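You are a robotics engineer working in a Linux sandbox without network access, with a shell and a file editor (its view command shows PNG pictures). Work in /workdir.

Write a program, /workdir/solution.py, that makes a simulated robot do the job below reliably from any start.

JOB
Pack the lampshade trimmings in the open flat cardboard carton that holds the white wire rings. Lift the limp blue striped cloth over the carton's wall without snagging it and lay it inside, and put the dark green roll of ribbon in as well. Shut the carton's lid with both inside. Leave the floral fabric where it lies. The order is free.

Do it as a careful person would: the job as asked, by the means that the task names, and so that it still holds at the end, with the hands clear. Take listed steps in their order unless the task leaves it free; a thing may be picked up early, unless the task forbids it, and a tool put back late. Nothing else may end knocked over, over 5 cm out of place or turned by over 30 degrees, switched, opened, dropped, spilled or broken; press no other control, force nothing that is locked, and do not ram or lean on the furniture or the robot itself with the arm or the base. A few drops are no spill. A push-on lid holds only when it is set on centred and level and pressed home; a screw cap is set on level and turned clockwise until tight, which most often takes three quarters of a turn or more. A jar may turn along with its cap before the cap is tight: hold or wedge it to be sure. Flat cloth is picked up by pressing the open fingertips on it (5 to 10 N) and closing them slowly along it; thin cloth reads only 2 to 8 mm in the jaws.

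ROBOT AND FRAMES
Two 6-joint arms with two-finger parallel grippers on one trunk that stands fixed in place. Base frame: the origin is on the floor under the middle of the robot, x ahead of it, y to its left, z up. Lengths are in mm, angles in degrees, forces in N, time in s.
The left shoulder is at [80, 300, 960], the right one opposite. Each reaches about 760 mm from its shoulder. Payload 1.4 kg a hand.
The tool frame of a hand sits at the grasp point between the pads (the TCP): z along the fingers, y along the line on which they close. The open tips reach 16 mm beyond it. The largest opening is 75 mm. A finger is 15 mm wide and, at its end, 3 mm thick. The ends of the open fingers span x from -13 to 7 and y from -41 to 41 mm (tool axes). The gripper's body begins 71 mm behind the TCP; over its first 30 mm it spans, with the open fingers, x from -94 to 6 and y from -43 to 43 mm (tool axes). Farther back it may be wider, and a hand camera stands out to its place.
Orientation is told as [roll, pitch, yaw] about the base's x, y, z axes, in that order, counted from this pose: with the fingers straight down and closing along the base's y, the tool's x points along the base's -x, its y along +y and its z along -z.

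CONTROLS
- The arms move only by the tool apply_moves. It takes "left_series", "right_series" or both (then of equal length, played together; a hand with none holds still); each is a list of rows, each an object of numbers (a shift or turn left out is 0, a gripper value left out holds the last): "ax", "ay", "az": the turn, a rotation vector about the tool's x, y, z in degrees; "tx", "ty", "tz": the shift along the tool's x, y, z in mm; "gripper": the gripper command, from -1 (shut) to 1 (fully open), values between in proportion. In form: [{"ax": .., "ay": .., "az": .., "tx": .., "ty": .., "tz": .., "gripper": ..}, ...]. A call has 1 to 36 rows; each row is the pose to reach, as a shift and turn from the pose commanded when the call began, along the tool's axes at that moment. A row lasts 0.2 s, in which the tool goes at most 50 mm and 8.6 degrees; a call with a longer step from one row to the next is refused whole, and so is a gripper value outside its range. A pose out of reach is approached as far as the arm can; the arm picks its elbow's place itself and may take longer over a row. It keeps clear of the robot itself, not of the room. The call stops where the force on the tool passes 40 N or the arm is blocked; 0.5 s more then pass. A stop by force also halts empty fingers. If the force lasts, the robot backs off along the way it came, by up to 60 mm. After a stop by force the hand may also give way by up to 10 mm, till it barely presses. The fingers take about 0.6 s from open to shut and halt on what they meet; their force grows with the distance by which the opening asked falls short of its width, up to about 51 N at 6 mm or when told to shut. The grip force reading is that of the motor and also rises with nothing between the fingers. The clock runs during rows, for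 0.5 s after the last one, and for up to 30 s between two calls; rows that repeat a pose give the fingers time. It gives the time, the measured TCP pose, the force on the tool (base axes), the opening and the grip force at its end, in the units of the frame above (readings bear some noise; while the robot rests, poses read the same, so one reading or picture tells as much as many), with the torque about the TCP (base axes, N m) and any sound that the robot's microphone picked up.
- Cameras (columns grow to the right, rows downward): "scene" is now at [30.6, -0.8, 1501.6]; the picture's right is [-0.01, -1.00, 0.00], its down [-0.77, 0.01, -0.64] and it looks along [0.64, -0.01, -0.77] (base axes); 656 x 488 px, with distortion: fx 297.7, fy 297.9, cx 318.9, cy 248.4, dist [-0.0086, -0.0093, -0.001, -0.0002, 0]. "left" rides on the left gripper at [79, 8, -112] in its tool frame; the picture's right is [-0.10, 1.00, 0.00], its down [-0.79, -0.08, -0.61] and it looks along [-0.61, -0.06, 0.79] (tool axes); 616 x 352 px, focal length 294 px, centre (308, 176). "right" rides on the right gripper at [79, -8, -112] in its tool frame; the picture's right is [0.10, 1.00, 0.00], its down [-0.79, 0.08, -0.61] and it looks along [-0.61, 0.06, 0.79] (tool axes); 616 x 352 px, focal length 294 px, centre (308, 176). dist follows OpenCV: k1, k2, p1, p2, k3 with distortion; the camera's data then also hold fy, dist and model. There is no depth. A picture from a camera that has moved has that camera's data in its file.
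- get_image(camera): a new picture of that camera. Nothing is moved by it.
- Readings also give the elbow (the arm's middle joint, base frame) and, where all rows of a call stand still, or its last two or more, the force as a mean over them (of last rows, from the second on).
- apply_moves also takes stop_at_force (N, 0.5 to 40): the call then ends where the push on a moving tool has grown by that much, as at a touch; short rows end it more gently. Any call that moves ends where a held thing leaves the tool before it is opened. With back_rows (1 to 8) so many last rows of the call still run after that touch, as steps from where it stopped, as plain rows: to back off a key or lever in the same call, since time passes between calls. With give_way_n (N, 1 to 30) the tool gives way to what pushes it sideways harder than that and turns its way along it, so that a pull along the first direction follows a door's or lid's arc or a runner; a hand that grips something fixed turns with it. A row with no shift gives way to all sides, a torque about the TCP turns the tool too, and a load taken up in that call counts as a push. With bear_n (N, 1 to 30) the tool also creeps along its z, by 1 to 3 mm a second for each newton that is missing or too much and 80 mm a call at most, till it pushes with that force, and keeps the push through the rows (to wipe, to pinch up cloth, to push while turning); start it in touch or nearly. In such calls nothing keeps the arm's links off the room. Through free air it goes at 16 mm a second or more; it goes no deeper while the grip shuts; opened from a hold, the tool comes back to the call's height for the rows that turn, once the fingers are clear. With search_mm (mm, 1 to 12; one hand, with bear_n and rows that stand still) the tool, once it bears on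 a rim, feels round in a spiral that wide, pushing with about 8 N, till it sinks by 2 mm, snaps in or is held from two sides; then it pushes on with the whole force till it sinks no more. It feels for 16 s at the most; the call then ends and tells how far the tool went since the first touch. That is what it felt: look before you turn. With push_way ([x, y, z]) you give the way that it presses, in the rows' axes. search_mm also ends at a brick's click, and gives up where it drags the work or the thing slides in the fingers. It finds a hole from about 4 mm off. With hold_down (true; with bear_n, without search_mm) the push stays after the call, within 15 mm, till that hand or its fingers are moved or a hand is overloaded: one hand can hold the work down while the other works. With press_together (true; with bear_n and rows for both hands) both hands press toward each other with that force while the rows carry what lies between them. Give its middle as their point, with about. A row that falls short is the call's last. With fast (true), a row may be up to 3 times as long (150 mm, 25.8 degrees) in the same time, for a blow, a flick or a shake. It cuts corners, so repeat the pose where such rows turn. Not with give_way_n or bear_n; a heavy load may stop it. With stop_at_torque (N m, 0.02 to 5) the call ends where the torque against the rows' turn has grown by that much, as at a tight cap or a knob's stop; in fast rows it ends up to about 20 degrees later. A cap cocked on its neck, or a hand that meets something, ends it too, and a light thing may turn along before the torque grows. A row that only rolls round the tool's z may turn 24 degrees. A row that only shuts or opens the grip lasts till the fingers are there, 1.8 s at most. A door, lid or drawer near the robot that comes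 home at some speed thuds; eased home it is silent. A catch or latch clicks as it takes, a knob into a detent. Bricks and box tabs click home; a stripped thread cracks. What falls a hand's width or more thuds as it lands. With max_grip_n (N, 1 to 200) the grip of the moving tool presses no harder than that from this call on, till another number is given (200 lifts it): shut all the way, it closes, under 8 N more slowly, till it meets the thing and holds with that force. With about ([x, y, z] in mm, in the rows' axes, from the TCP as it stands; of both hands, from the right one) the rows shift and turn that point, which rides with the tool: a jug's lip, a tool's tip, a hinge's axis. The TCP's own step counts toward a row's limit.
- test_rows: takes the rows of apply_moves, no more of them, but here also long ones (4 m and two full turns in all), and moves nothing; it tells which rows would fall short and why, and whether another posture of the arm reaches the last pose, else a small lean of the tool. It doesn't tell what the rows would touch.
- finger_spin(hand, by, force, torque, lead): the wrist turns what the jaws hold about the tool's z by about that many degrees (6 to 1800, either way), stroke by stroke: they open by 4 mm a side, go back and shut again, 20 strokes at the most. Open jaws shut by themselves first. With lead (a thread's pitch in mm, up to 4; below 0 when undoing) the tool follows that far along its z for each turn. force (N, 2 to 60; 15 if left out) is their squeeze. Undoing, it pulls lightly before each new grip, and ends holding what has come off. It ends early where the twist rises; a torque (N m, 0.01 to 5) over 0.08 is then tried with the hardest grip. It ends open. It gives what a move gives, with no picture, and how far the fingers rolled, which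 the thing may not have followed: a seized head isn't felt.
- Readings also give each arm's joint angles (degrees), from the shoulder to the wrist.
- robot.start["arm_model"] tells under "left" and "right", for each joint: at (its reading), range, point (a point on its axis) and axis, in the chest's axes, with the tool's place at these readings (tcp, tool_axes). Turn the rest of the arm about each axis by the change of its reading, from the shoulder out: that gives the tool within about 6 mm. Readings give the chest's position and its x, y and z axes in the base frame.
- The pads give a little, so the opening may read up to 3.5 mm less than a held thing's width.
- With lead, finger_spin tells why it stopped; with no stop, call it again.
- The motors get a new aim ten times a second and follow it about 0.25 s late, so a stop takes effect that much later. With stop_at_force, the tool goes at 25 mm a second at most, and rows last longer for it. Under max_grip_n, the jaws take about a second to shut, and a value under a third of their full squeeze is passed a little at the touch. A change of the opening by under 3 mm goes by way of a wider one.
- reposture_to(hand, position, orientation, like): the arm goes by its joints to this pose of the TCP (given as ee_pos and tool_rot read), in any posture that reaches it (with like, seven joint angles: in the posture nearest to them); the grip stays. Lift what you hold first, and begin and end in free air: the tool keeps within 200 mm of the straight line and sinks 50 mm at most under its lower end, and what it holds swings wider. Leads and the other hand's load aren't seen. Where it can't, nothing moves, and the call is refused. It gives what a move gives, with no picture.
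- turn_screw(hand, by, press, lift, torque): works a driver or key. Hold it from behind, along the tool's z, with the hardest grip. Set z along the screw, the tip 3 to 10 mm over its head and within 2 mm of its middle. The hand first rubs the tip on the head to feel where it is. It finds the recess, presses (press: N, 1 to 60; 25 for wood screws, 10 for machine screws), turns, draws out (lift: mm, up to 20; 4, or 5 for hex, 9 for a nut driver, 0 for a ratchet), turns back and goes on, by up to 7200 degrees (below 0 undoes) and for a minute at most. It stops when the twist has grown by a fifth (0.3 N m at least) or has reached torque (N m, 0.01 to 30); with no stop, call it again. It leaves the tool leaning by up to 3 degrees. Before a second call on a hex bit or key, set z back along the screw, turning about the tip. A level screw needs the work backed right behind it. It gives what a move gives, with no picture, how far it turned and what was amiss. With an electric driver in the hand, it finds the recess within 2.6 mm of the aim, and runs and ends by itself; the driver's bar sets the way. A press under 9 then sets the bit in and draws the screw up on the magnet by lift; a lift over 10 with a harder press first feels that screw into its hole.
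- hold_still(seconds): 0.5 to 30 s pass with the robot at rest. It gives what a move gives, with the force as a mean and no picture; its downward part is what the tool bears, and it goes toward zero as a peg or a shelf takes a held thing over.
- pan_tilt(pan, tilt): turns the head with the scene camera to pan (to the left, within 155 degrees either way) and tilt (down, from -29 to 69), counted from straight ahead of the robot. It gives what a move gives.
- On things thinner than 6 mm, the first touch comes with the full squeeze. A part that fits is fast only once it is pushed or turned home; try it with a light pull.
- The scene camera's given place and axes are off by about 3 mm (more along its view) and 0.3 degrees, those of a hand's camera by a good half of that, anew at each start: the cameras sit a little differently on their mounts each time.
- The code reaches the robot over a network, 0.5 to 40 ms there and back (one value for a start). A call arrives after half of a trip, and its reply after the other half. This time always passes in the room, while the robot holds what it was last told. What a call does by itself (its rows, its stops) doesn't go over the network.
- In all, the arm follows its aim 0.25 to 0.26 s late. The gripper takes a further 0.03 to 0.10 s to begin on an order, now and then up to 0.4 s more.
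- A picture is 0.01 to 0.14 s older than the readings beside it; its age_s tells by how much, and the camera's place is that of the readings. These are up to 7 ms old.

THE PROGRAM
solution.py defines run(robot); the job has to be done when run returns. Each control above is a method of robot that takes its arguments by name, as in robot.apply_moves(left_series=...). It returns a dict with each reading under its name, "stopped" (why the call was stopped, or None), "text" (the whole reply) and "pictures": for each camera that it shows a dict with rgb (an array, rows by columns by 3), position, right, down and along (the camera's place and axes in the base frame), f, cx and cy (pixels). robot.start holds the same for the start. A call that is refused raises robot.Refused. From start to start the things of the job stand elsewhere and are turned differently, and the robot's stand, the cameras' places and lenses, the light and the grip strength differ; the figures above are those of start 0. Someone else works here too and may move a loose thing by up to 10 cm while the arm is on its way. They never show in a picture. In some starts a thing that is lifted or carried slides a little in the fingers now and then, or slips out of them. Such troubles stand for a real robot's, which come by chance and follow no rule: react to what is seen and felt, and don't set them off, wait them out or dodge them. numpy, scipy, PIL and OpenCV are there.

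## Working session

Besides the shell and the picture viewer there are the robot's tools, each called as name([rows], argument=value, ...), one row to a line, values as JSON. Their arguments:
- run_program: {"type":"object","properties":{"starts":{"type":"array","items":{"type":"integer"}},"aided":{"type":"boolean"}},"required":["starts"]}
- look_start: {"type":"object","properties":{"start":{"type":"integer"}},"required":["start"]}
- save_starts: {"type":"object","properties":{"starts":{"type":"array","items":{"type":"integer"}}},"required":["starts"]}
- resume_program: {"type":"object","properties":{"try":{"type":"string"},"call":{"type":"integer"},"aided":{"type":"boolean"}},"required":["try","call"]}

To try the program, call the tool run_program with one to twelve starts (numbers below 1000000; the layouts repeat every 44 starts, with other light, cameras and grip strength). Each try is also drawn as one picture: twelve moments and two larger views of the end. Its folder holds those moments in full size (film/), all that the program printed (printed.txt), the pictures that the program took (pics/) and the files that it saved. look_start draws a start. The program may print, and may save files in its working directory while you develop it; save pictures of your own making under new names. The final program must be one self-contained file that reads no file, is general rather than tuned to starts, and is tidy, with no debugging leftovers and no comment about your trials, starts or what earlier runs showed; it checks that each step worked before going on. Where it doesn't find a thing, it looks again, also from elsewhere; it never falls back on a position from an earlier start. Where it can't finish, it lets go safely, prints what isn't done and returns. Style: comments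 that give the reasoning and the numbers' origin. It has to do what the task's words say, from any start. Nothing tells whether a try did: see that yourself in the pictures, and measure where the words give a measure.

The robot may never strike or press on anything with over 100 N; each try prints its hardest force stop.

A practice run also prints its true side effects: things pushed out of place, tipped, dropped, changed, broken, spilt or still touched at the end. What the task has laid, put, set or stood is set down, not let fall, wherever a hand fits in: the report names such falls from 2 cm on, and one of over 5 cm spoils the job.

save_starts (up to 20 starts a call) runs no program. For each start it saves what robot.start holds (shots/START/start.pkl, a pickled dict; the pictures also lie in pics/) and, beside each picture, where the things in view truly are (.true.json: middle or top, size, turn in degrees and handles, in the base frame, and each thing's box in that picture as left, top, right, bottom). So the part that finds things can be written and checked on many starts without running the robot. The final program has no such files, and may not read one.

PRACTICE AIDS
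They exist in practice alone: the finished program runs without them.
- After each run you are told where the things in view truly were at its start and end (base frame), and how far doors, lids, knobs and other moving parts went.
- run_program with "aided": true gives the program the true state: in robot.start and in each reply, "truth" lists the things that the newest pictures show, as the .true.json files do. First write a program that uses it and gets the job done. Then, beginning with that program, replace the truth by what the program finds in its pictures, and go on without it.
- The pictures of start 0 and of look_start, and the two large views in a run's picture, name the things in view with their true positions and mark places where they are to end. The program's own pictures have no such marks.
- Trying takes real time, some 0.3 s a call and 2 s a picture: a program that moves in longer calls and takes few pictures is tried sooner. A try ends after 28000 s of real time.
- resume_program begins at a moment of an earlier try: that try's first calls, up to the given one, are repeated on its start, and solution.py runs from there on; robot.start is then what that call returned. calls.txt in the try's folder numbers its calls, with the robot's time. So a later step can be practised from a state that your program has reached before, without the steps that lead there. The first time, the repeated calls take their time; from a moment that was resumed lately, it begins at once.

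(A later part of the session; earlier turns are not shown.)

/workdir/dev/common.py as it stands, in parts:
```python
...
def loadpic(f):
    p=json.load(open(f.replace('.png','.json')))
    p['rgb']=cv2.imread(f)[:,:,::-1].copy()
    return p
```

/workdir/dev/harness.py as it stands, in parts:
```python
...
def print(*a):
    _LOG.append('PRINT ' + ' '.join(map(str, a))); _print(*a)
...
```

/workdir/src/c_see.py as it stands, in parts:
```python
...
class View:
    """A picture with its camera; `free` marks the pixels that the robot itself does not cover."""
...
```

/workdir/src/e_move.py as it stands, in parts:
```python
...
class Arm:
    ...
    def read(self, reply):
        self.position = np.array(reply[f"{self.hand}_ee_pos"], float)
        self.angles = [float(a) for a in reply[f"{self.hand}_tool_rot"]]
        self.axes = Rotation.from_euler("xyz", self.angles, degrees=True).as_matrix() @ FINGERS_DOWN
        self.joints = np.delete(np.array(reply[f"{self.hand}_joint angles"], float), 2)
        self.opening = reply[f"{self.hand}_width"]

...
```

```bash
cd /workdir && cat src/d_plan.py
```

```text
# ---------------------------------------------------------------- planning

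CLUTTER_Z = 875.0    # the iron, the tallest thing near the work, is 115 mm high


def box_distance(coordinates, low, high):
    """From points, given as one array for each coordinate, to a box; negative inside it."""
    beyond = np.array([np.maximum(a - c, c - b) for c, a, b in zip(coordinates, low, high)])
    return np.sqrt((np.maximum(beyond, 0) ** 2).sum(0)) + np.minimum(beyond.max(0), 0)


@dataclass(frozen=True)
class Room:
    """What the arms keep clear of. `walls` holds (outward direction, distance) pairs."""
    carton: Carton
    walls: tuple

    def distance(self, hand, points, lid=None):
        """From points to the carton's walls, its lid, the room's walls and the rest of the robot."""
        x, y, z = np.moveaxis(self.carton.to_own(points), -1, 0)
        gap = np.hypot(box_distance((x, y), (-HALF_X, -HALF_Y), (HALF_X, HALF_Y)), np.maximum(z - RIM_Z, 0))
        a = np.radians(self.carton.lid if lid is None else lid)
        ahead, above = HALF_Y - y, z - RIM_Z
        in_lid = (x, ahead * np.cos(a) + above * np.sin(a), above * np.cos(a) - ahead * np.sin(a))
        # The lid counts as 10 mm thick on its inner side, where the tab stands out at its end.
        gap = np.minimum(gap, box_distance(in_lid, (-HALF_X, 0, -10), (HALF_X, LID_LENGTH, 3)))
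        for box in (((-300, -PLATE_Y, 0), (PLATE_X, PLATE_Y, PLATE_Z)), PARKED_BOX[other(hand)]):
            gap = np.minimum(gap, box_distance(np.moveaxis(points, -1, 0), *box))
        for direction, distance in self.walls:
            gap = np.minimum(gap, distance - points @ direction)
        return gap


def other(hand):
    return "left" if hand == "right" else "right"


# Parked, the arms are folded near their shoulders, out of the head's view of the work.
PARKED = {"left": joints("left", vectors(260, 430, 970), attitude(33, 10))[0],
          "right": joints("right", vectors(225, -300, 960), attitude(0, 0))[0]}


def parked_box(hand):
    centres, radii = arm_spheres(hand, PARKED[hand], FULL_OPENING)
    return (centres - radii[:, None]).min(0), (centres + radii[:, None]).max(0)


PARKED_BOX = {hand: parked_box(hand) for hand in SIDE}


def short_of(value, wanted, scale):
    return (np.maximum(wanted - value, 0) / scale) ** 2


UNSAFE = 100.0    # plans that cost this much are not carried out


def risk(gap, slack):
    """The cost of passing obstacles by `gap` with `slack` of reach to spare.

    The carton's place is known to about 8 mm and the hand's to as much, so 30 mm are comfortable
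    and under 8 mm are not acceptable.
    """
    return (short_of(gap, 30, 5) + short_of(slack, 22, 5)
            + UNSAFE * (short_of(gap, 9, 1) + short_of(slack, 7, 1)))


def optimise(cost, low, high, size=150, rounds=14, runs=2):
    """The cheapest numbers between low and high, by the cross-entropy method, and their cost."""
    low, high = np.array(low, float), np.array(high, float)
    rng, results = np.random.default_rng(0), []
    for _ in range(runs):
        trials = rng.uniform(low, high, (4 * size, len(low)))
        trials[0] = (low + high) / 2
        for _ in range(rounds):
            costs = cost(trials)
            best = trials[np.argsort(costs)[:size // 6]]
            spread = rng.normal(size=(size, len(best))) @ (best - best.mean(0)) / np.sqrt(len(best))
            trials = np.clip(np.vstack([best, rng.choice(best[:6], size) + 0.8 * spread]), low, high)
        results.append((best[0], costs.min()))
    return min(results, key=lambda result: result[1])


@dataclass(frozen=True)
class Thing:
    name: str
    load: tuple       # spheres (depth under the TCP, radius) that it fills while it is carried
    carry_z: float    # the TCP's height at which it passes the carton's wall with room to spare
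    release: float    # the opening that lets it go


ROLL = Thing("ribbon roll", ((0, 36),), RIM_Z + 70, FULL_OPENING)
# Pinched in its middle, the cloth hangs 80 to 110 mm deep and stands out by up to 70 mm.
CLOTH = Thing("striped cloth", ((15, 50), (60, 50)), RIM_Z + 135, 50.0)


@dataclass(frozen=True)
class Stroke:
    """A run of tool poses for one hand. It begins in free air and ends at the work."""
    hand: str
    positions: np.ndarray
    axes: np.ndarray
    cost: float

    def entry(self):
        return joints(self.hand, self.positions[0], self.axes[0])[0]


def best_stroke(hand, poses, cost, low, high):
    """`poses` turns rows of numbers into runs of poses, and `cost` rates numbers and poses."""
    numbers, least = optimise(lambda x: cost(x.T, *poses(x.T[..., None])), low, high)
    positions, axes = poses(numbers[:, None])
    return Stroke(hand, positions, axes, least)


def descent(hand, bottom, top_z, swing, lean, roll, more_lean):
    """Poses straight down to `bottom`. Higher up the wrist needs more lean for the same place."""
    share = np.linspace(1, 0, 7)
    positions = bottom + UP * (share * (top_z - bottom[..., 2]))[..., None]
    outward = turn(2, bearing(hand, bottom))
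    return positions, outward @ turn(1, -more_lean * share**2) @ attitude(swing, lean, roll)


def stroke_risk(room, hand, positions, axes, opening):
    q, slack = joints(hand, positions, axes)
    centres, radii = arm_spheres(hand, q, opening)
    gaps = room.distance(hand, centres) - radii
    heights = (centres[..., 2] - radii - MAT_Z)[..., TIP_SPHERES:]
    # The table's height is known better than the carton's place, by some 12 mm.
    return risk(np.minimum(gaps.min((-2, -1)), heights.min((-2, -1)) + 12), slack.min(-1))


def plan_pick(room, hand, thing, place):
    """Down onto a place with level fingertips, as upright as the reach allows."""
    def poses(x):
        return descent(hand, place + TIP * UP, thing.carry_z, x[0], x[1], 0, x[2])

    def cost(x, positions, axes):
        return (stroke_risk(room, hand, positions, axes, FULL_OPENING)
                + (x[0] / 40) ** 2 + (x[1] / 14) ** 2 + (x[2] / 30) ** 2)

    return best_stroke(hand, poses, cost, (-110, -20, 0), (110, 40, 35))


def plan_put(room, hand, thing, held_up, roll_place):
    """Down into the carton. `held_up` is what was upright in the thing, in the tool's axes.

    The roll goes in level and toward a corner, which leaves the middle to the cloth.
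    """
    def poses(x):
        return descent(hand, room.carton.to_base(vectors(*x[:3])), thing.carry_z, *x[3:])

    def cost(x, positions, axes):
        total = stroke_risk(room, hand, positions, axes, thing.release) + (x[6] / 30) ** 2
        to_walls = np.array([HALF_X - np.abs(x[0]), HALF_Y - np.abs(x[1])])
        finger_slope = np.degrees(np.arcsin(axes[:, -1, 2, 1]))
        if thing is ROLL:
            tipped = np.degrees(np.arccos(np.clip(axes[:, -1, 2] @ held_up, -1, 1)))
            return (total + (tipped / 8) ** 2 + (finger_slope / 8) ** 2 + (x[4] / 40) ** 2
                    + short_of(to_walls - ROLL_RADIUS, 28, 4).sum(0) + short_of(np.hypot(x[0], x[1]), 90, 25)
                    + ((x[3] + x[5]) / 90) ** 2)
        if roll_place is not None:
            apart = np.linalg.norm((positions[:, -1] - roll_place)[:, :2], axis=-1)
            total = total + short_of(apart, 100, 20)
        return (total + short_of(to_walls, 120, 12).sum(0) + ((x[2] - lowest) / 10) ** 2
                + (x[4] / 25) ** 2 + (finger_slope / 25) ** 2 + ((x[3] + x[5]) / 90) ** 2)

    lowest = FLOOR_Z + (TIP if thing is ROLL else 32)
    highest = lowest + (1 if thing is ROLL else 25)
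    return best_stroke(hand, poses, cost, (-85, -95, lowest, -120, 0, -150, 0), (85, 95, highest, 120, 60, 150, 35))


def plan_lid_push(room, hand, end):
    """The shut fingertips follow the lid's outer face along its arc, down to the angle `end`.

    The crease yields to under 1 N at 200 mm from the hinge; much nearer to it the light carton would
    slide instead. Pressing home stays well inside the walls, as the carton may overhang the table.
    """
    carton, home = room.carton, end == 0
    share = np.linspace(0, 1, 11)
    angles = carton.lid + 20 + share * (end - carton.lid - 20)
    # While the lid swings it does no harm if the fingers' sides lead the tips by some degrees.
    lids = np.where(angles > carton.lid + 15, carton.lid, np.minimum(angles, carton.lid) - (3 if home else 10))
    pushing = TIP_SPHERES if home else 2 * len(FINGER)

    def poses(x):
        tips = carton.to_base(on_lid(x[0], x[1], angles, 4))
        swing, lean, roll = x[2:5] + x[5:] * share
        axes = attitude(bearing(hand, tips) + swing, lean, roll)
        return tips - TIP * axes[..., 2], axes

    def cost(x, positions, axes):
        q, slack = joints(hand, positions, axes)
        centres, radii = arm_spheres(hand, q, 0)
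        gaps = room.distance(hand, centres, lids[:, None]) - radii
        gaps[:, 1:, :pushing] = np.inf
        over_clutter = np.maximum(centres[..., 2] - CLUTTER_Z, carton.depth_inside(centres) + 100) - radii
        return (risk(np.minimum(gaps, over_clutter).min((1, 2)), slack.min(1))
                + (x[0] / 50) ** 2 + ((x[1] - 205) / 20) ** 2 + (x[2] / 50) ** 2
                + (x[3] / (30 if home else 80)) ** 2 + (x[4] / 90) ** 2 + ((x[5:] / 50) ** 2).sum(0))

    side, far = (65, 215) if home else (95, 240)
    return best_stroke(hand, poses, cost, (-side, 140, -70, 0, -120, -60, -50, -40),
                       (side, far, 70, 100, 120, 60, 50, 40))


def plan_route(room, hand, start, goal, opening, load=()):
    """Joint angles along a smooth way from start to goal that keeps clear, or None.

    The way is a cubic curve, and the search moves its two inner control points.
    """
    def curve(bends, count):
        t = np.linspace(0, 1, count)[:, None]
        return (start + t * (goal - start)
                + 3 * t * (1 - t) * ((1 - t) * bends[..., None, :6] + t * bends[..., None, 6:]))

    def gaps(q):
        centres, radii = arm_spheres(hand, q, opening)
        # Ways begin and end 30 mm over the clutter, which is enough: its height is well known.
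        gap = (np.minimum(room.distance(hand, centres), centres[..., 2] - CLUTTER_Z + 20) - radii).min(-1)
        for depth, radius in load:
            centre = tool_pose(hand, q)[0] - depth * UP
            gap = np.minimum(gap, np.minimum(room.distance(hand, centre), centre[..., 2] - RIM_Z + 20) - radius)
        return gap

    def cost(bends):
        q = curve(bends, 20)
        # Near a straight elbow or a wrist at right angles, small tool steps need large joint steps.
        slack = np.minimum(q - JOINT_LOW - [0, 0, 25, 0, 10, 0], JOINT_HIGH - [0, 0, 0, 0, 10, 0] - q).min(-1)
        gap = gaps(q)[:, 1:-1]
        return (short_of(gap, 40, 8).mean(1) + short_of(gap.min(1), 30, 5) + short_of(slack, 3, 0.5).sum(1)
                + (bends ** 2).sum(1) / 60 ** 2)

    ends = min(gaps(start), gaps(goal))
    bends = np.zeros(12)
    if gaps(curve(bends, 80)).min() < min(ends - 1, 40):
        bends, _ = optimise(cost, [-90] * 12, [90] * 12, size=100, rounds=18)
    way = curve(bends, 80)
    return way if gaps(way).min() > min(ends - 5, 8) else None
```

```bash
cd /workdir && cat src/e_move.py src/f_job.py; cat dev/harness.py dev/build.sh dev/common.py
```

```text
# ---------------------------------------------------------------- moving

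class Trouble(Exception):
    """A step did not work. The robot withdraws, looks again and begins it anew."""


class Arm:
    """One arm. Rows count from the pose last commanded, so that pose (`aim`) is kept here."""

    def __init__(self, robot, hand):
        self.robot, self.hand = robot, hand
        self.read(robot.start)
        self.aim, self.aim_axes = self.position, self.axes
        self.clicked = False

    def read(self, reply):
        self.position = np.array(reply[f"{self.hand}_ee_pos"], float)
        self.angles = [float(a) for a in reply[f"{self.hand}_tool_rot"]]
        self.axes = Rotation.from_euler("xyz", self.angles, degrees=True).as_matrix() @ FINGERS_DOWN
        self.joints = np.delete(np.array(reply[f"{self.hand}_joint angles"], float), 2)
        self.opening = reply[f"{self.hand}_width"]

    def play(self, poses, opening=None):
        """One row for each (position, axes), at most 36 to a call."""
        for first in range(0, len(poses), 36):
            rows = []
            for position, axes in poses[first:first + 36]:
                shift = (position - self.aim) @ self.aim_axes
                spin = Rotation.from_matrix(self.aim_axes.T @ axes).as_rotvec(degrees=True)
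                rows.append(dict(zip(("tx", "ty", "tz", "ax", "ay", "az"), map(float, (*shift, *spin)))))
                if opening is not None:
                    rows[-1]["gripper"] = float(2 * opening / FULL_OPENING - 1)
            reply = self.robot.apply_moves(**{f"{self.hand}_series": rows})
            self.read(reply)
            self.clicked |= "click" in reply["text"]
            self.aim, self.aim_axes = position, axes
            if reply["stopped"]:
                self.take_aim_from_readings()
                raise Trouble(f"the {self.hand} arm was stopped ({reply['stopped']})")

    def take_aim_from_readings(self):
        """After a stop the commanded pose is unknown; reposture_to sets it outright."""
        self.aim, self.aim_axes = self.position, self.axes
        with suppress(self.robot.Refused):    # the readings alone give it to about 10 mm
            self.read(self.robot.reposture_to(hand=self.hand, position=self.position.tolist(),
                                              orientation=self.angles))

    def follow(self, positions, axes, pace=40.0, opening=None):
        """Along poses at up to `pace` mm a row, easing in and out so that a load does not swing.

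        A degree counts as 5.2 mm, which keeps a row's turn under its limit of 8.6 degrees.
        """
        positions = np.vstack([self.aim, positions])
        turns = Rotation.from_matrix([self.aim_axes, *axes])
        steps = np.maximum(np.linalg.norm(np.diff(positions, axis=0), axis=1),
                           5.2 * np.degrees((turns[:-1].inv() * turns[1:]).magnitude()))
        gone = np.append(0, np.cumsum(steps + 1e-6))
        count = int(np.ceil(gone[-1] / pace))
        speeds = np.ones(1) if count == 1 else np.array([0.5, *np.ones(count - 1), 0.5])
        marks = np.minimum(np.cumsum(speeds) / speeds.sum(), 1) * gone[-1]
        places = np.column_stack([np.interp(marks, gone, c) for c in positions.T])
        self.play(list(zip(places, Slerp(gone, turns)(marks).as_matrix())), opening)

    def shift(self, by, pace=20.0, opening=None):
        self.follow([self.aim + by], [self.aim_axes], pace, opening)

    def set_opening(self, *openings):
        for opening in openings:
            self.play([(self.aim, self.aim_axes)], opening)

    def settle_at(self, target, tolerance):
        """Friction leaves the soft arm some mm off its aim: aim off by as much the other way."""
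        for _ in range(3):
            error = target - self.position
            if np.abs(error * [1, 1, 0.4]).max() < tolerance:
                break
            self.shift(error)

    def lower_to_touch(self, lowest, step=5.0):
        """Down in steps till the hand no longer follows. Tells whether it met something.

        The force reading is swamped by friction, but the arm is a spring of about 0.3 to 0.8 N a mm,
        so a step that it does not follow presses with a few newtons only.
        """
        stalled = 0
        while self.position[2] > lowest and stalled < 2:
            before = self.position[2]
            self.shift(-step * UP)
            stalled = stalled + 1 if before - self.position[2] < 0.45 * step else 0
        return stalled == 2


# ---------------------------------------------------------------- the job

class Job:
    def __init__(self, robot):
        self.robot = robot
        self.arms = {hand: Arm(robot, hand) for hand in SIDE}
        self.room = None
        self.roll_place = None    # once it has been seen in the carton

    # Looking

    def head_view(self):
        view = View(self.robot.get_image(camera="scene")["pictures"]["scene"])
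        view.cover(grid((-60, PLATE_X), (-PLATE_Y, PLATE_Y), (PLATE_Z,)))
        for arm in self.arms.values():
            for centre, radius in zip(*arm_spheres(arm.hand, arm.joints, arm.opening)):
                view.cover_sphere(centre, radius + 6)
        return view

    def hand_view(self, arm):
        view = View(self.robot.get_image(camera=arm.hand)["pictures"][arm.hand])
        finger = np.vstack([grid((-15, 9), (-2, 5), (TIP + 2,)), grid((-94, 8), (-2, 38), (-71,))])
        finger += [0, arm.opening / 2, 0]
        for part in (finger, finger * [1, -1, 1], grid((-96, 8), (-60, 60), (-68, -100))):
            view.cover(arm.position + part @ arm.axes.T)
        return view

    def survey(self):
        self.robot.pan_tilt(pan=0, tilt=54)
        view = self.head_view()
        table = find_table(view)
        carton, worth, length = fit_carton(view, carton_places(view, table), LID_OPEN)
        corners = carton.to_base(grid((-HALF_X, HALF_X), (-HALF_Y, HALF_Y), (0,)))
        walls = tuple((side, max(distance + 20, (corners @ side).max() + 10))
                      for side, distance in zip(*table) if side[0] > 0.3)
        self.room = Room(carton, walls)
        return view

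    # Getting about

    def draw_back(self):
        """All the things stand ahead, so straight back is the one way that is free unseen."""
        for arm in self.arms.values():
            arm.set_opening(0)
            position, axes = tool_pose(arm.hand, PARKED[arm.hand])
            arm.follow([vectors(240, arm.position[1], 935), position], [arm.axes, axes])

    def travel(self, arm, goal, opening, load=()):
        start = joints(arm.hand, arm.aim, arm.aim_axes)[0]
        way = plan_route(self.room, arm.hand, start, goal, max(arm.opening, opening or 0), load)
        if way is None:
            raise Trouble(f"the {arm.hand} arm finds no free way")
        arm.follow(*tool_pose(arm.hand, way), 30 if load else 42, opening)

    def park(self, arm):
        self.travel(arm, PARKED[arm.hand], 0)

    # Picking up and putting down

    def pick_roll(self, arm, stroke):
        place = stroke.positions[-1]
        top = place[2] - TIP + ROLL_HEIGHT
        arm.follow(stroke.positions[:5], stroke.axes[:5], 25)
        for _ in range(4):
            seen = find_roll(self.hand_view(arm), vectors(*place[:2], top), 130)
            if seen is None:
                raise Trouble("the roll is not under the hand")
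            miss = (seen - arm.position) * [1, 1, 0]
            if abs(miss @ arm.axes[:, 1]) < 1.5 and np.linalg.norm(miss) < 4:
                break
            arm.settle_at(seen + (TIP + 10) * UP, 1.2)
        arm.shift((place[2] + 6 - arm.position[2]) * UP, 12)
        arm.lower_to_touch(place[2] - 12)
        arm.shift(10 * UP)
        arm.set_opening(0)

    def pick_cloth(self, arm, stroke):
        place = stroke.positions[-1]
        self.hand_view(arm)
        arm.follow(stroke.positions[:5], stroke.axes[:5], 25)
        self.hand_view(arm)
        arm.follow(stroke.positions[5:], stroke.axes[5:], 15)
        arm.lower_to_touch(place[2] - 15)
        arm.set_opening(55, 35, 15, 0)

    def transfer(self, thing, place):
        options = []
        for hand in SIDE:
            pick = plan_pick(self.room, hand, thing, place)
            if pick.cost < UNSAFE:
                options.append((pick, plan_put(self.room, hand, thing, pick.axes[-1][2], self.roll_place)))
        pick, put = min(options, key=lambda option: option[0].cost + option[1].cost)
        arm = self.arms[pick.hand]
        self.travel(arm, pick.entry(), FULL_OPENING)
        self.hand_view(arm)
        (self.pick_roll if thing is ROLL else self.pick_cloth)(arm, pick)
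        arm.follow(pick.positions[-2::-1], pick.axes[-2::-1], 20)
        self.hand_view(arm); self.head_view()
        self.travel(arm, put.entry(), None, thing.load)
        self.hand_view(arm); self.head_view()
        if thing is ROLL:
            arm.follow(put.positions + 10 * UP, put.axes, 18)
            arm.lower_to_touch(FLOOR_Z)
            self.roll_place = arm.position
            arm.shift(10 * UP)
        else:
            arm.follow(put.positions, put.axes, 18)
        arm.set_opening(thing.release)
        arm.follow(put.positions[-2:-5:-1], put.axes[-2:-5:-1], 20)
        self.hand_view(arm)
        arm.follow(put.positions[-5::-1], put.axes[-5::-1], 20)
        self.hand_view(arm)
        self.park(arm)

    def push_lid(self, end):
        stroke = min((plan_lid_push(self.room, hand, end) for hand in SIDE), key=lambda s: s.cost)
        arm = self.arms[stroke.hand]
        self.travel(arm, stroke.entry(), 0)
        self.head_view()
        arm.follow(stroke.positions, stroke.axes, 16)
        if end == 0:
            arm.lower_to_touch(RIM_Z - 15)
        self.room = replace(self.room, carton=replace(self.room.carton, lid=end))
        arm.follow(stroke.positions[-2:(-5 if end else 0):-1], stroke.axes[-2:(-5 if end else 0):-1], 30)
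        self.park(arm)
        self.head_view()


def run(robot):
    job = Job(robot)
    job.draw_back()
    view = job.survey()
    job.transfer(ROLL, find_roll(view, vectors(450, 50, MAT_Z + ROLL_HEIGHT), 400) - ROLL_HEIGHT * UP)
    job.transfer(CLOTH, find_cloth(job.head_view(), vectors(450, 50, MAT_Z + 20), 400).mean(0) - 20 * UP)
    job.head_view()
    job.push_lid(40)
    job.push_lid(0)


# ================= development harness =================
import pickle as _pk, time as _tm, sys as _sys
_run = run
_LOG = []
def _fmt(v):
    if isinstance(v, Stroke): return f'{v.hand} cost {v.cost:.1f} end {v.positions[-1].round()} lean {np.degrees(np.arccos(-v.axes[-1][2,2])):.0f} q {joints(v.hand, v.positions[-1], v.axes[-1])[0].round()}'
    if isinstance(v, Carton): return f'carton {v.x:.0f} {v.y:.0f} yaw {(v.yaw+180)%360-180:.1f} lid {v.lid:.1f}'
    if isinstance(v, np.ndarray): return str(v.round(1).tolist()) if v.size <= 12 else f'{v.shape} mean {v.reshape(-1, v.shape[-1]).mean(0).round()}' if v.ndim == 2 and v.shape[1] < 8 else str(v.shape)
    if isinstance(v, tuple): return ', '.join(map(_fmt, v))
    if isinstance(v, (float, np.floating)): return f'{v:.2f}'
    return str(v)
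def _wrap(name):
    f = globals()[name]
    def g(*a, **k):
        t = _tm.process_time(); r = f(*a, **k)
        _LOG.append(f'      {name}: {_fmt(r)} ({_tm.process_time() - t:.1f}s)')
        return r
    globals()[name] = g
for _n in [n for n in list(globals()) if n.startswith(('find_', 'plan_', 'fit_'))]: _wrap(_n)
_print = print
def print(*a):
    _LOG.append('PRINT ' + ' '.join(map(str, a))); _print(*a)
class _Proxy:
    def __init__(s, robot):
        s._r = robot; s.start = robot.start; s.Refused = robot.Refused; s.n = 0; s.last = robot.start; s.views = []; s.tr = ''
    def __getattr__(s, name):
        def call(**k):
            s.n += 1
            fr = _sys._getframe(1); who = []
            while fr and len(who) < 5: who.append(fr.f_code.co_name); fr = fr.f_back
            who = '<'.join([w for w in who if w not in ('play', 'follow')][:2])
            try: r = getattr(s._r, name)(**k)
            except s.Refused as e:
                _LOG.append(f'{s.n} REFUSED {name} {e}'); raise
            if name == 'get_image':
                s.views.append((s.n, k['camera'], who, {a: b for a, b in s.last.items() if a.startswith(('left', 'right'))}, r.get('truth')))
                _LOG.append(f'{s.n} image {k["camera"]} {who}')
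            else:
                s.last = r
                h = 'left' if 'left_series' in k or k.get('hand') == 'left' else 'right'
                extra = [l for l in r['text'].split('\n') if not l.startswith(('left', 'right', 'chest', 'head', 'clock'))]
                _LOG.append(f"{s.n} t={r['clock']:.1f} {who} {h[0]} {r[h+'_ee_pos']} F{r[h+'_force']} w {r[h+'_width']} g {r[h+'_grasp_force']} {r['stopped'] or ''} {extra or ''}")
            if r.get('truth'):
                T = {x['name']: x for x in r['truth']}
                tr = '; '.join(f"{n.split()[-1]} " + (str(T[n]['now']) if 'now' in T[n] else f"{[int(c) for c in T[n]['centre']]} {T[n].get('tilt', T[n].get('top_z'))}") for n in ('ribbon roll', 'striped rag', 'ring carton', 'ring carton lid') if n in T)
                if tr != s.tr: _LOG.append('         TRUE ' + tr); s.tr = tr
            return r
        return call
def run(robot):
    p = _Proxy(robot)
    try: _run(p)
    finally:
        open('log.txt', 'w').write('\n'.join(_LOG) + '\n'); _pk.dump(p.views, open('views.pkl', 'wb'))
cd /workdir; cat src/*.py dev/harness.py $1 > solution.py; python3 -m py_compile solution.py; date
import glob,pickle,json,sys,time
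for f in sorted(glob.glob('/workdir/src/*.py')): exec(compile(open(f).read(),f,'exec'))
def load(s):
    d=pickle.load(open(f'/workdir/shots/{s}/start.pkl','rb'))
    t=json.load(open(f'/workdir/shots/{s}/pics/000_scene.true.json'))['things']
    return d,{x['name']:x for x in t}
def getq(d,h): return np.delete(np.array(d[h+'_joint angles'],float),2)
def sview(d):
    sp=[x for h in SIDE for x in zip(*arm_spheres(h,getq(d,h),d[h+'_width']))]
    return View(d['pictures']['scene'],sp)
def loadpic(f):
    p=json.load(open(f.replace('.png','.json')))
    p['rgb']=cv2.imread(f)[:,:,::-1].copy()
    return p
```

View /workdir/runs/008_start1/pics/010_right.png

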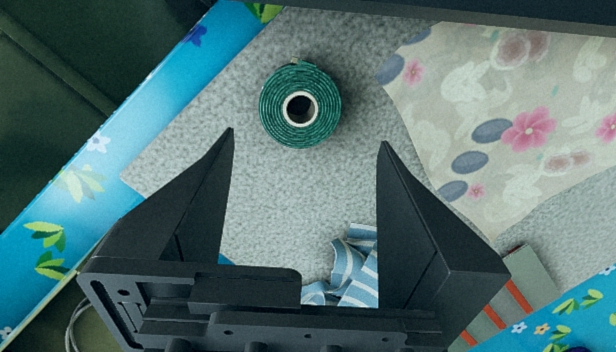

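```bash
cd /workdir && ls runs runs/008_start13 runs/008_start13/pics; cat runs/008_start13/log.txt | cut -c1-230
```

```text
runs:
004_start1
005_start1
006_start1
007_start1
008_start0
008_start1
008_start13

runs/008_start13:
calls.txt
film
film.png
log.txt
pics
printed.txt
solution.py
views.pkl

runs/008_start13/pics:
000_left.json
000_left.png
000_right.json
000_right.png
000_scene.json
000_scene.png
007_scene.json
007_scene.png
010_right.json
010_right.png
012_right.json
012_right.png
016_right.json
016_right.png
028_right.json
028_right.png
029_scene.json
029_scene.png
031_right.json
031_right.png
032_scene.json
032_scene.png
041_right.json
041_right.png
043_right.json
043_right.png
046_scene.json
046_scene.png
049_right.json
049_right.png
050_right.json
050_right.png
052_right.json
052_right.png
064_right.json
064_right.png
065_scene.json
065_scene.png
067_right.json
067_right.png
068_scene.json
068_scene.png
073_right.json
073_right.png
075_right.json
075_right.png
078_scene.json
078_scene.png
080_scene.json
080_scene.png
085_scene.json
085_scene.png
087_scene.json
087_scene.png
096_scene.json
096_scene.png
1 t=1.1 set_opening<draw_back l [398.5, 301.4, 885.8] F[-0.1, -0.2, -0.2] w 0.0 g 46.0  
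         TRUE roll [440, -66, 786] 0; rag [554, 63, 788] 821.0; carton [631, -210, 798] 0; lid 105.1
2 t=3.7 draw_back<run l [258.2, 428.5, 969.4] F[-2.0, -2.1, -2.3] w 0.0 g 46.4  
3 t=4.8 set_opening<draw_back r [377.4, -408.6, 885.5] F[0.1, -0.1, -0.5] w 0.0 g 42.2  
4 t=6.9 draw_back<run r [224.9, -300.4, 957.8] F[1.9, -1.2, -0.6] w 0.0 g 42.6  
5 t=8.0 survey<run r [224.9, -300.4, 957.8] F[0.9, -0.2, 0.1] w 0.0 g 41.8  
6 image scene head_view<survey
      find_table: [[0.7, 0.7, 0.0], [-0.7, 0.7, 0.0], [-0.7, -0.7, 0.0], [0.7, -0.7, 0.0]], [999.8, 306.9, -154.1, 748.1] (0.0s)
      fit_carton: carton 628 -203 yaw 136.4 lid 105.5, 0.56, 969.70 (2.6s)
      find_roll: [442.0, -62.0, 801.0] (0.1s)
      plan_pick: left cost 2.2 end [442. -62. 788.] lean 15 q [43. 64. 50. 51. 90. -0.] (0.2s)
      plan_put: left cost 23493.0 end [620. -88. 779.] lean 47 q [32. 71. 56.  6. 95. 96.] (0.3s)
      plan_pick: right cost 1.0 end [442. -62. 788.] lean 1 q [32. 59. 59. 60. 90. -0.] (0.2s)
      plan_put: right cost 11.1 end [ 596. -139.  780.] lean 22 q [ 17.  66.  48.  48. 104.  56.] (0.2s)
      plan_route: (80, 6) mean [24.  4. 77. 69. 90. -1.] (0.6s)
7 t=16.5 travel<transfer r [445.2, -61.0, 910.9] F[-9.8, -5.7, -3.1] w 75.0 g 0.1  
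8 image right hand_view<transfer
9 t=18.1 pick_roll<transfer r [444.1, -60.6, 833.0] F[-2.6, -1.7, 0.1] w 75.0 g 0.1  
10 image right hand_view<pick_roll
      find_roll: [442.0, -70.0, 801.0] (0.1s)
11 t=18.9 shift<settle_at r [438.3, -70.2, 816.9] F[3.7, 1.6, -0.6] w 75.0 g 0.0  
12 t=19.7 shift<settle_at r [440.4, -70.8, 825.3] F[-3.0, -2.2, -1.4] w 75.0 g 0.1  
13 t=20.4 shift<settle_at r [442.3, -70.0, 828.9] F[-2.2, -1.5, -1.5] w 75.0 g 0.1  
14 image right hand_view<pick_roll
      find_roll: [442.0, -70.0, 801.0] (0.0s)
15 t=21.8 shift<pick_roll r [445.1, -68.4, 805.7] F[-7.0, -4.4, 1.4] w 75.0 g 0.0  
16 t=22.5 shift<lower_to_touch r [445.8, -68.2, 800.3] F[-1.2, -0.5, 1.7] w 75.0 g 0.0  
17 t=23.3 shift<lower_to_touch r [445.2, -67.8, 795.4] F[-2.5, -0.4, 1.0] w 75.0 g 0.0  
18 t=24.0 shift<lower_to_touch r [445.1, -68.4, 790.7] F[0.7, 0.2, 1.0] w 75.0 g 0.0  
19 t=24.7 shift<lower_to_touch r [445.0, -68.5, 789.5] F[-1.5, -1.4, 3.2] w 75.0 g 0.0  
         TRUE roll [441, -66, 786] 0; rag [554, 63, 788] 821.0; carton [631, -210, 798] 0; lid 105.1
20 t=25.4 shift<lower_to_touch r [445.1, -68.6, 789.1] F[-6.0, -2.6, 5.3] w 74.9 g 0.1  
21 t=26.2 shift<pick_roll r [445.2, -68.7, 789.7] F[-5.3, -2.7, 2.5] w 74.9 g 0.0  
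22 t=27.6 set_opening<pick_roll r [445.6, -69.3, 789.8] F[-0.5, 0.5, 1.4] w 63.3 g 59.8  
         TRUE roll [441, -67, 787] 0; rag [554, 63, 788] 821.0; carton [631, -210, 798] 0; lid 105.1
23 t=29.7 transfer<run r [439.9, -65.8, 898.3] F[0.5, 0.3, -1.8] w 63.2 g 59.4  
         TRUE roll [437, -63, 894] 0; rag [554, 63, 788] 821.0; carton [631, -210, 798] 0; lid 105.1
24 image right hand_view<transfer
25 image scene head_view<transfer
      plan_route: (80, 6) mean [24. 44. 59. 54. 97. 28.] (0.8s)
26 t=34.4 travel<transfer r [593.5, -137.2, 900.8] F[2.5, 0.4, -1.6] w 63.2 g 59.5  
         TRUE roll [591, -133, 905] 34; rag [554, 63, 788] 821.0; carton [631, -210, 798] 0; lid 105.1
27 image right hand_view<transfer
28 image scene head_view<transfer
29 t=37.1 transfer<run r [596.0, -138.2, 793.2] F[8.0, 2.7, -0.3] w 63.2 g 59.5  
         TRUE roll [594, -135, 794] 20; rag [554, 63, 788] 821.0; carton [631, -210, 798] 0; lid 105.1
30 t=37.9 shift<lower_to_touch r [596.4, -137.8, 790.8] F[-1.1, -0.1, 1.3] w 63.2 g 60.0  
         TRUE roll [595, -135, 792] 20; rag [554, 63, 788] 821.0; carton [631, -210, 798] 0; lid 105.1
31 t=38.6 shift<lower_to_touch r [597.6, -137.9, 789.3] F[-2.8, 0.9, 2.2] w 63.2 g 59.4  
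         TRUE roll [596, -135, 791] 20; rag [554, 63, 788] 821.0; carton [631, -210, 798] 0; lid 105.1
32 t=39.3 shift<lower_to_touch r [597.7, -137.6, 789.3] F[3.2, 1.3, 4.4] w 63.2 g 59.5  
33 t=40.1 shift<transfer r [597.8, -137.4, 789.6] F[-3.9, -0.9, 0.5] w 63.2 g 59.8  
34 t=41.0 set_opening<transfer r [597.7, -137.5, 789.4] F[0.3, -0.7, 1.5] w 75.0 g 0.2  
         TRUE roll [601, -138, 781] 5; rag [554, 63, 788] 821.0; carton [631, -210, 798] 0; lid 105.1
35 t=42.3 transfer<run r [595.3, -138.3, 835.0] F[0.0, -0.4, -0.2] w 75.0 g 0.0  
36 image right hand_view<transfer
37 t=43.9 transfer<run r [595.2, -140.3, 901.6] F[4.2, 1.7, -0.2] w 75.0 g 0.0  
38 image right hand_view<transfer
      plan_route: (80, 6) mean [18. -1. 95. 58. 99. 27.] (0.6s)
39 t=48.0 travel<park r [227.9, -299.2, 961.4] F[-0.6, 1.3, 2.6] w 0.0 g 44.4  
40 image scene head_view<run
      find_cloth: (1019, 3) mean [563.  62. 792.] (0.0s)
      plan_pick: left cost 3.8 end [563.  62. 788.] lean 22 q [25. 64. 51. 43. 90.  0.] (0.2s)
      plan_put: left cost 48.6 end [ 574. -191.  814.] lean 60 q [43. 77. 37.  6. 88.  1.] (0.3s)
      plan_pick: right cost 8.3 end [563.  62. 788.] lean 37 q [36. 68. 48. 27. 90. -0.] (0.2s)
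      plan_put: right cost 7.7 end [ 648. -200.  801.] lean 35 q [ 18.  68.  47.  36. 111. -48.] (0.2s)
      plan_route: (80, 6) mean [22.  4. 90. 55. 89. -2.] (0.6s)
41 t=53.3 travel<transfer r [562.9, 57.1, 976.7] F[-8.1, -6.2, -1.8] w 74.7 g 0.0  
42 image right hand_view<transfer
43 image right hand_view<pick_cloth
44 t=55.1 pick_cloth<transfer r [564.0, 61.2, 855.4] F[-6.2, -4.0, -0.4] w 74.7 g 0.1  
45 image right hand_view<pick_cloth
46 t=56.8 pick_cloth<transfer r [564.8, 63.2, 794.5] F[-7.8, -5.1, 0.9] w 74.7 g 0.1  
         TRUE roll [601, -138, 781] 5; rag [555, 64, 782] 810.0; carton [631, -210, 798] 0; lid 105.1
47 t=57.6 shift<lower_to_touch r [565.0, 64.0, 793.8] F[-4.9, -2.9, 1.7] w 74.7 g 0.1  
         TRUE roll [601, -138, 781] 5; rag [556, 64, 782] 810.0; carton [631, -210, 798] 0; lid 105.1
48 t=58.3 shift<lower_to_touch r [566.6, 65.5, 792.9] F[0.1, -0.1, 2.7] w 74.7 g 0.0  
         TRUE roll [601, -138, 781] 5; rag [556, 64, 782] 811.0; carton [631, -210, 798] 0; lid 105.1
49 t=59.4 set_opening<pick_cloth r [566.3, 65.9, 790.3] F[-1.9, -0.7, 1.4] w 54.9 g 0.3  
         TRUE roll [601, -138, 781] 5; rag [557, 63, 782] 808.0; carton [631, -210, 798] 0; lid 105.1
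50 t=60.5 set_opening<pick_cloth r [566.4, 66.0, 789.8] F[-2.5, -2.4, 1.1] w 35.0 g 0.4  
51 t=66.1 set_opening<pick_cloth r [567.0, 66.3, 790.1] F[-4.7, -3.8, 0.3] w 15.2 g 0.7  
         TRUE roll [601, -138, 781] 5; rag [556, 64, 783] 810.0; carton [631, -210, 798] 0; lid 105.1
52 t=71.6 set_opening<pick_cloth r [567.4, 66.8, 791.3] F[-4.4, -3.8, 2.1] w 5.0 g 12.5  
         TRUE roll [601, -138, 781] 5; rag [556, 64, 783] 813.0; carton [631, -210, 798] 0; lid 105.1
53 t=74.4 transfer<run r [561.5, 61.8, 963.2] F[9.3, 6.4, 1.6] w 4.9 g 12.5  
         TRUE roll [601, -138, 781] 5; rag [559, 66, 934] 987.0; carton [631, -210, 798] 0; lid 105.1
54 image right hand_view<transfer
55 image scene head_view<transfer
      plan_route: (80, 6) mean [ 28.  33.  64.  19. 101. -25.] (0.7s)
56 t=79.2 travel<transfer r [645.9, -196.2, 980.7] F[-6.5, -2.6, 0.1] w 4.8 g 11.9  
         TRUE roll [601, -138, 781] 5; rag [647, -209, 956] 999.0; carton [631, -210, 798] 0; lid 105.1
57 image right hand_view<transfer
58 image scene head_view<transfer
59 t=82.2 transfer<run r [650.7, -198.4, 812.1] F[-7.2, -0.6, 2.7] w 4.9 g 11.6  
         TRUE roll [601, -138, 781] 5; rag [641, -213, 792] 832.0; carton [631, -210, 798] 0; lid 105.1
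60 t=83.1 set_opening<transfer r [650.4, -198.3, 811.2] F[0.9, 1.1, 1.1] w 50.3 g 0.0  
         TRUE roll [601, -138, 781] 5; rag [642, -211, 788] 827.0; carton [631, -210, 798] 0; lid 105.1
61 t=84.8 transfer<run r [645.9, -200.2, 873.5] F[-0.1, 0.2, -1.3] w 50.3 g 0.1  
         TRUE roll [601, -138, 781] 5; rag [659, -218, 781] 824.0; carton [631, -210, 798] 0; lid 105.1
62 image right hand_view<transfer
         TRUE roll [601, -138, 781] 5; rag [659, -218, 781] 823.0; carton [631, -210, 798] 0; lid 105.1
63 t=86.6 transfer<run r [647.9, -200.5, 964.6] F[-0.4, 0.1, -1.3] w 50.3 g 0.0  
64 image right hand_view<transfer
      plan_route: (80, 6) mean [ 15.  -1.  86.  44. 101. -24.] (0.7s)
65 t=91.8 travel<park r [227.0, -301.8, 960.4] F[1.2, 0.0, 1.8] w 0.0 g 44.4  
66 image scene head_view<run
      plan_lid_push: left cost 22130.7 end [ 531. -151.  944.] lean 49 q [ 43.  46.  68.  17. 101. 109.] (0.6s)
      plan_lid_push: right cost 1.4 end [ 630. -189.  985.] lean 46 q [ 7. 41. 58. 37. 79.  6.] (0.6s)
      plan_route: (80, 6) mean [-14. -20. 111.  56.  88.   4.] (0.6s)
67 t=96.4 travel<push_lid r [431.8, -388.7, 1014.7] F[-2.7, -0.1, -0.7] w 0.0 g 44.9  
68 image scene head_view<push_lid
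69 t=101.2 push_lid<run r [627.6, -192.8, 988.8] F[4.6, 1.6, 2.6] w 0.0 g 44.9  
         TRUE roll [601, -138, 781] 5; rag [659, -218, 781] 823.0; carton [631, -210, 798] 0; lid 42.9
70 t=102.8 push_lid<run r [581.4, -239.1, 1036.5] F[5.3, 1.3, 1.6] w 0.0 g 44.2  
         TRUE roll [601, -138, 781] 5; rag [659, -218, 781] 823.0; carton [631, -210, 798] 0; lid 42.8
      plan_route: (80, 6) mean [ 1.  7. 93. 59. 85.  3.] (0.0s)
71 t=105.3 travel<park r [229.1, -299.3, 959.4] F[2.0, -0.8, 1.5] w 0.0 g 44.4  
72 image scene head_view<push_lid
      plan_lid_push: left cost 8.0 end [ 632. -109.  849.] lean 61 q [ 37.  69.  48.   4. 109.  45.] (0.7s)
      plan_lid_push: right cost 2.6 end [ 654. -151.  852.] lean 45 q [ 15.  52.  68.  15.  87. -30.] (0.6s)
      plan_route: (80, 6) mean [  5.  12.  85.  66.  89. -14.] (0.0s)
73 t=109.2 travel<push_lid r [579.8, -227.5, 1028.0] F[-10.3, -2.3, -4.6] w 0.0 g 44.4  
74 image scene head_view<push_lid
75 t=112.7 push_lid<run r [656.9, -151.7, 861.8] F[5.3, 0.7, 1.5] w 0.0 g 44.3  
         TRUE roll [601, -138, 781] 5; rag [659, -218, 781] 823.0; carton [631, -210, 798] 0; lid 3.6
76 t=113.4 shift<lower_to_touch r [656.0, -151.9, 855.1] F[0.3, 0.7, 1.1] w 0.0 g 44.0  
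         TRUE roll [601, -138, 781] 5; rag [659, -218, 781] 823.0; carton [631, -210, 798] 0; lid 1.7
77 t=114.2 shift<lower_to_touch r [656.5, -151.7, 849.3] F[4.2, 1.1, 2.4] w 0.0 g 44.4  ['heard: click']
         TRUE roll [601, -138, 781] 5; rag [659, -218, 781] 823.0; carton [631, -210, 798] 0; lid -0.0
78 t=114.9 shift<lower_to_touch r [657.7, -151.2, 848.5] F[-2.4, -0.8, 2.1] w 0.0 g 44.1  
79 t=115.6 shift<lower_to_touch r [660.4, -151.1, 848.2] F[-5.6, -1.8, 2.5] w 0.0 g 44.4  
80 t=117.8 push_lid<run r [595.7, -209.1, 1007.4] F[2.2, 0.0, -0.4] w 0.0 g 44.6  
      plan_route: (80, 6) mean [  6.  13.  84.  64.  89. -14.] (0.0s)
81 t=120.5 travel<park r [227.2, -296.8, 959.9] F[3.3, 1.3, 1.9] w 0.0 g 44.7  
82 image scene head_view<push_lid
```

```bash
cd /workdir && cat runs/008_start1/log.txt | cut -c1-200 | tail -22; cat > dev/t.py <<'E'
exec(open('/workdir/dev/common.py').read())
import os
print(sorted(os.listdir('runs/008_start1/pics')))
for f in ['010_right','012_right']:
    try: p=loadpic(f'runs/008_start1/pics/{f}.png')
    except Exception as e: print(e); continue
    v=View(p); print(v.eye)
    L=np.log(v.rgb+12)
    for name,(r,c) in dict(roll=(80,300),roll2=(110,270),roll3=(135,300),mat=(190,300),core=(107,285),hole=(107,300),tab=(150,60),cloth=(280,355)).items():
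        a=L[r-2:r+3,c-2:c+3].mean((0,1)); print(name,a.round(2),'b-r %.2f b-g %.2f'%(a[2]-a[0],a[2]-a[1]))
E
python3 dev/t.py
```

```text
1 t=1.1 set_opening<draw_back l [396.2, 303.2, 885.0] F[-0.5, 0.2, 0.1] w 0.0 g 39.8  
         TRUE roll [233, 122, 786] 0; rag [413, 204, 788] 821.0; carton [544, -36, 798] 0; lid 105.1
2 t=3.7 draw_back<run l [257.7, 427.7, 968.7] F[-1.6, -1.5, -2.4] w 0.0 g 40.6  
3 t=4.8 set_opening<draw_back r [306.3, -297.7, 884.4] F[-0.2, -0.2, 0.1] w 0.0 g 38.7  
4 t=6.1 draw_back<run r [223.3, -299.0, 956.5] F[0.2, -0.4, -3.2] w 0.0 g 38.9  
5 t=7.1 survey<run r [223.4, -299.1, 956.5] F[0.3, -0.5, -2.6] w 0.0 g 38.8  
6 image scene head_view<survey
      find_table: [[0.7, 0.7, 0.0], [-0.7, 0.7, 0.0], [-0.7, -0.7, 0.0], [0.7, -0.7, 0.0]], [994.2, 114.6, -131.5, 561.4] (0.0s)
      fit_carton: carton 546 -38 yaw -42.8 lid 105.0, 0.57, 1150.91 (2.3s)
      find_roll: [234.0, 120.0, 801.0] (0.1s)
      plan_pick: left cost 1.6 end [234. 120. 788.] lean 11 q [ 46.  31. 116.  44.  90.   0.] (0.2s)
      plan_put: left cost 10.6 end [468. -23. 780.] lean 13 q [38. 66. 47. 54. 89.  4.] (0.2s)
      plan_pick: right cost 5.8 end [234. 120. 788.] lean 18 q [57. 65. 53. 70. 74. 60.] (0.2s)
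      plan_put: right cost 6.4 end [466. -67. 780.] lean 0 q [29. 67. 47. 66. 90.  9.] (0.2s)
      plan_route: (80, 6) mean [28. 19. 86. 77. 82. 30.] (0.0s)
7 t=13.7 travel<transfer r [234.4, 120.2, 911.9] F[-2.8, -4.9, -0.9] w 74.8 g 0.1  
8 image right hand_view<transfer
9 t=15.2 pick_roll<transfer r [233.2, 120.0, 833.6] F[-0.4, 1.0, -0.1] w 74.8 g 0.0  
10 image right hand_view<pick_roll
      find_roll: None (0.0s)
['000_left.json', '000_left.png', '000_right.json', '000_right.png', '000_scene.json', '000_scene.png', '007_scene.json', '007_scene.png', '010_right.json', '010_right.png', '012_right.json', '012_right.png']
[ 187.6  100.5 1039.8]
roll [3.5  4.5  4.42] b-r 0.93 b-g -0.08
roll2 [3.9  4.72 4.64] b-r 0.74 b-g -0.08
roll3 [3.73 4.67 4.57] b-r 0.84 b-g -0.10
mat [5.11 5.22 5.2 ] b-r 0.09 b-g -0.02
core [4.87 4.98 4.95] b-r 0.08 b-g -0.04
hole [2.81 3.26 3.48] b-r 0.67 b-g 0.21
tab [3.47 4.05 3.95] b-r 0.48 b-g -0.10
cloth [5.1  5.31 5.36] b-r 0.26 b-g 0.06
[193.  111.2 964.7]
roll [3.63 4.22 4.21] b-r 0.58 b-g -0.01
roll2 [3.21 4.29 4.21] b-r 1.00 b-g -0.07
roll3 [3.02 3.19 3.43] b-r 0.41 b-g 0.24
mat [2.85 3.95 3.92] b-r 1.07 b-g -0.03
core [3.16 4.26 4.2 ] b-r 1.04 b-g -0.06
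hole [2.96 4.17 4.13] b-r 1.17 b-g -0.04
tab [3.5  4.04 3.96] b-r 0.46 b-g -0.07
cloth [4.96 5.09 5.07] b-r 0.10 b-g -0.02
```

```bash
cd /workdir && cat dev/tile.py; cd runs/008_start13/pics && python3 /workdir/dev/tile.py 3 012_right.png 028_right.png 031_right.png 041_right.png 043_right.png 049_right.png 052_right.png 064_right.png 067_right.png 073_right.png 075_right.png ../../008_start1/pics/012_right.png; ls /workdir/dev/z.jpg
```

```text
import sys,cv2,numpy as np
n=int(sys.argv[1]); fs=sys.argv[2:]
ims=[cv2.imread(f) for f in fs]
h=max(i.shape[0] for i in ims); w=max(i.shape[1] for i in ims)
out=np.zeros((h*((len(ims)+n-1)//n),w*n,3),np.uint8)
for k,(i,f) in enumerate(zip(ims,fs)):
    cv2.putText(i,f.split('/')[-1],(5,15),0,.5,(0,0,255))
    out[k//n*h:k//n*h+i.shape[0],k%n*w:k%n*w+i.shape[1]]=i
cv2.imwrite('dev/z.jpg',out)
/workdir/dev/z.jpg
```

View /workdir/dev/z.jpg

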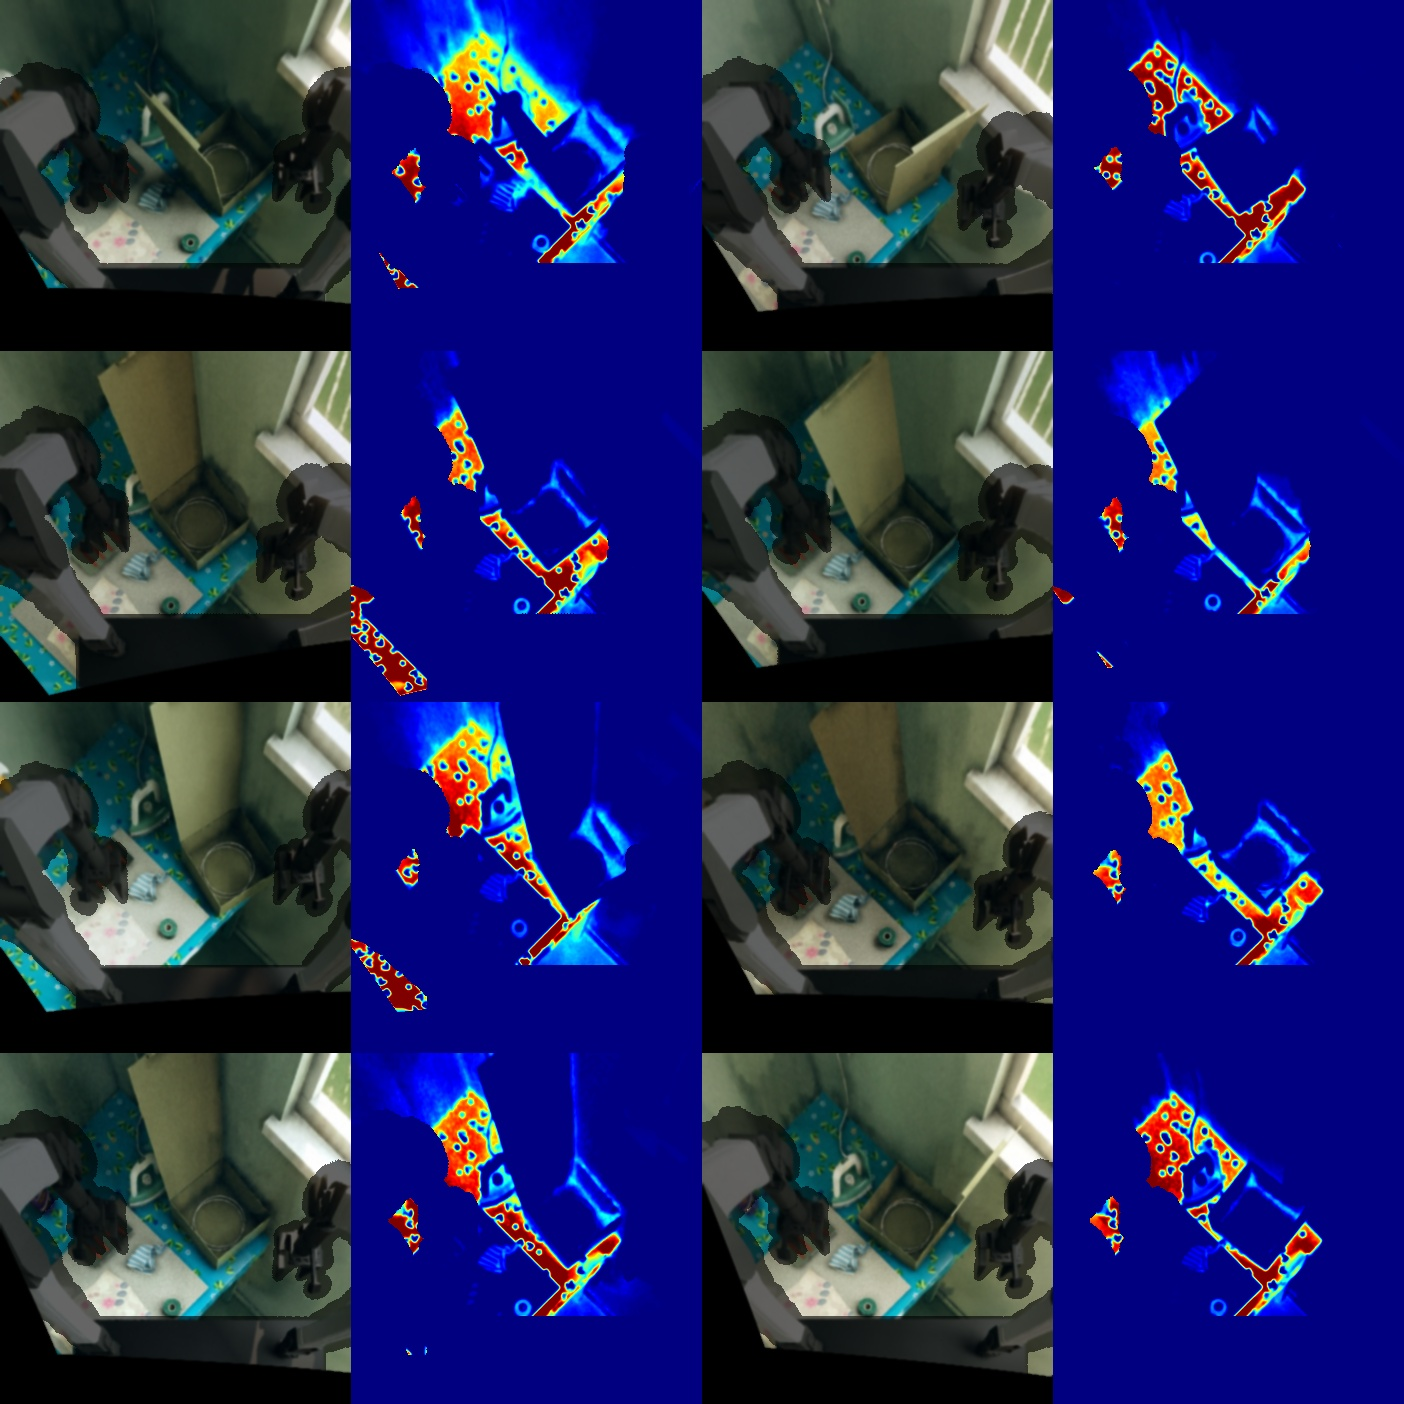

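```bash
cd /workdir && sed -i "s#'dev/z.jpg'#'/workdir/dev/z.jpg'#" dev/tile.py; cd runs/008_start13/pics && python3 /workdir/dev/tile.py 3 012_right.png 028_right.png 031_right.png 041_right.png 043_right.png 049_right.png 052_right.png 064_right.png 067_right.png 073_right.png 075_right.png ../../008_start1/pics/012_right.png
```

```text
(no output)
```

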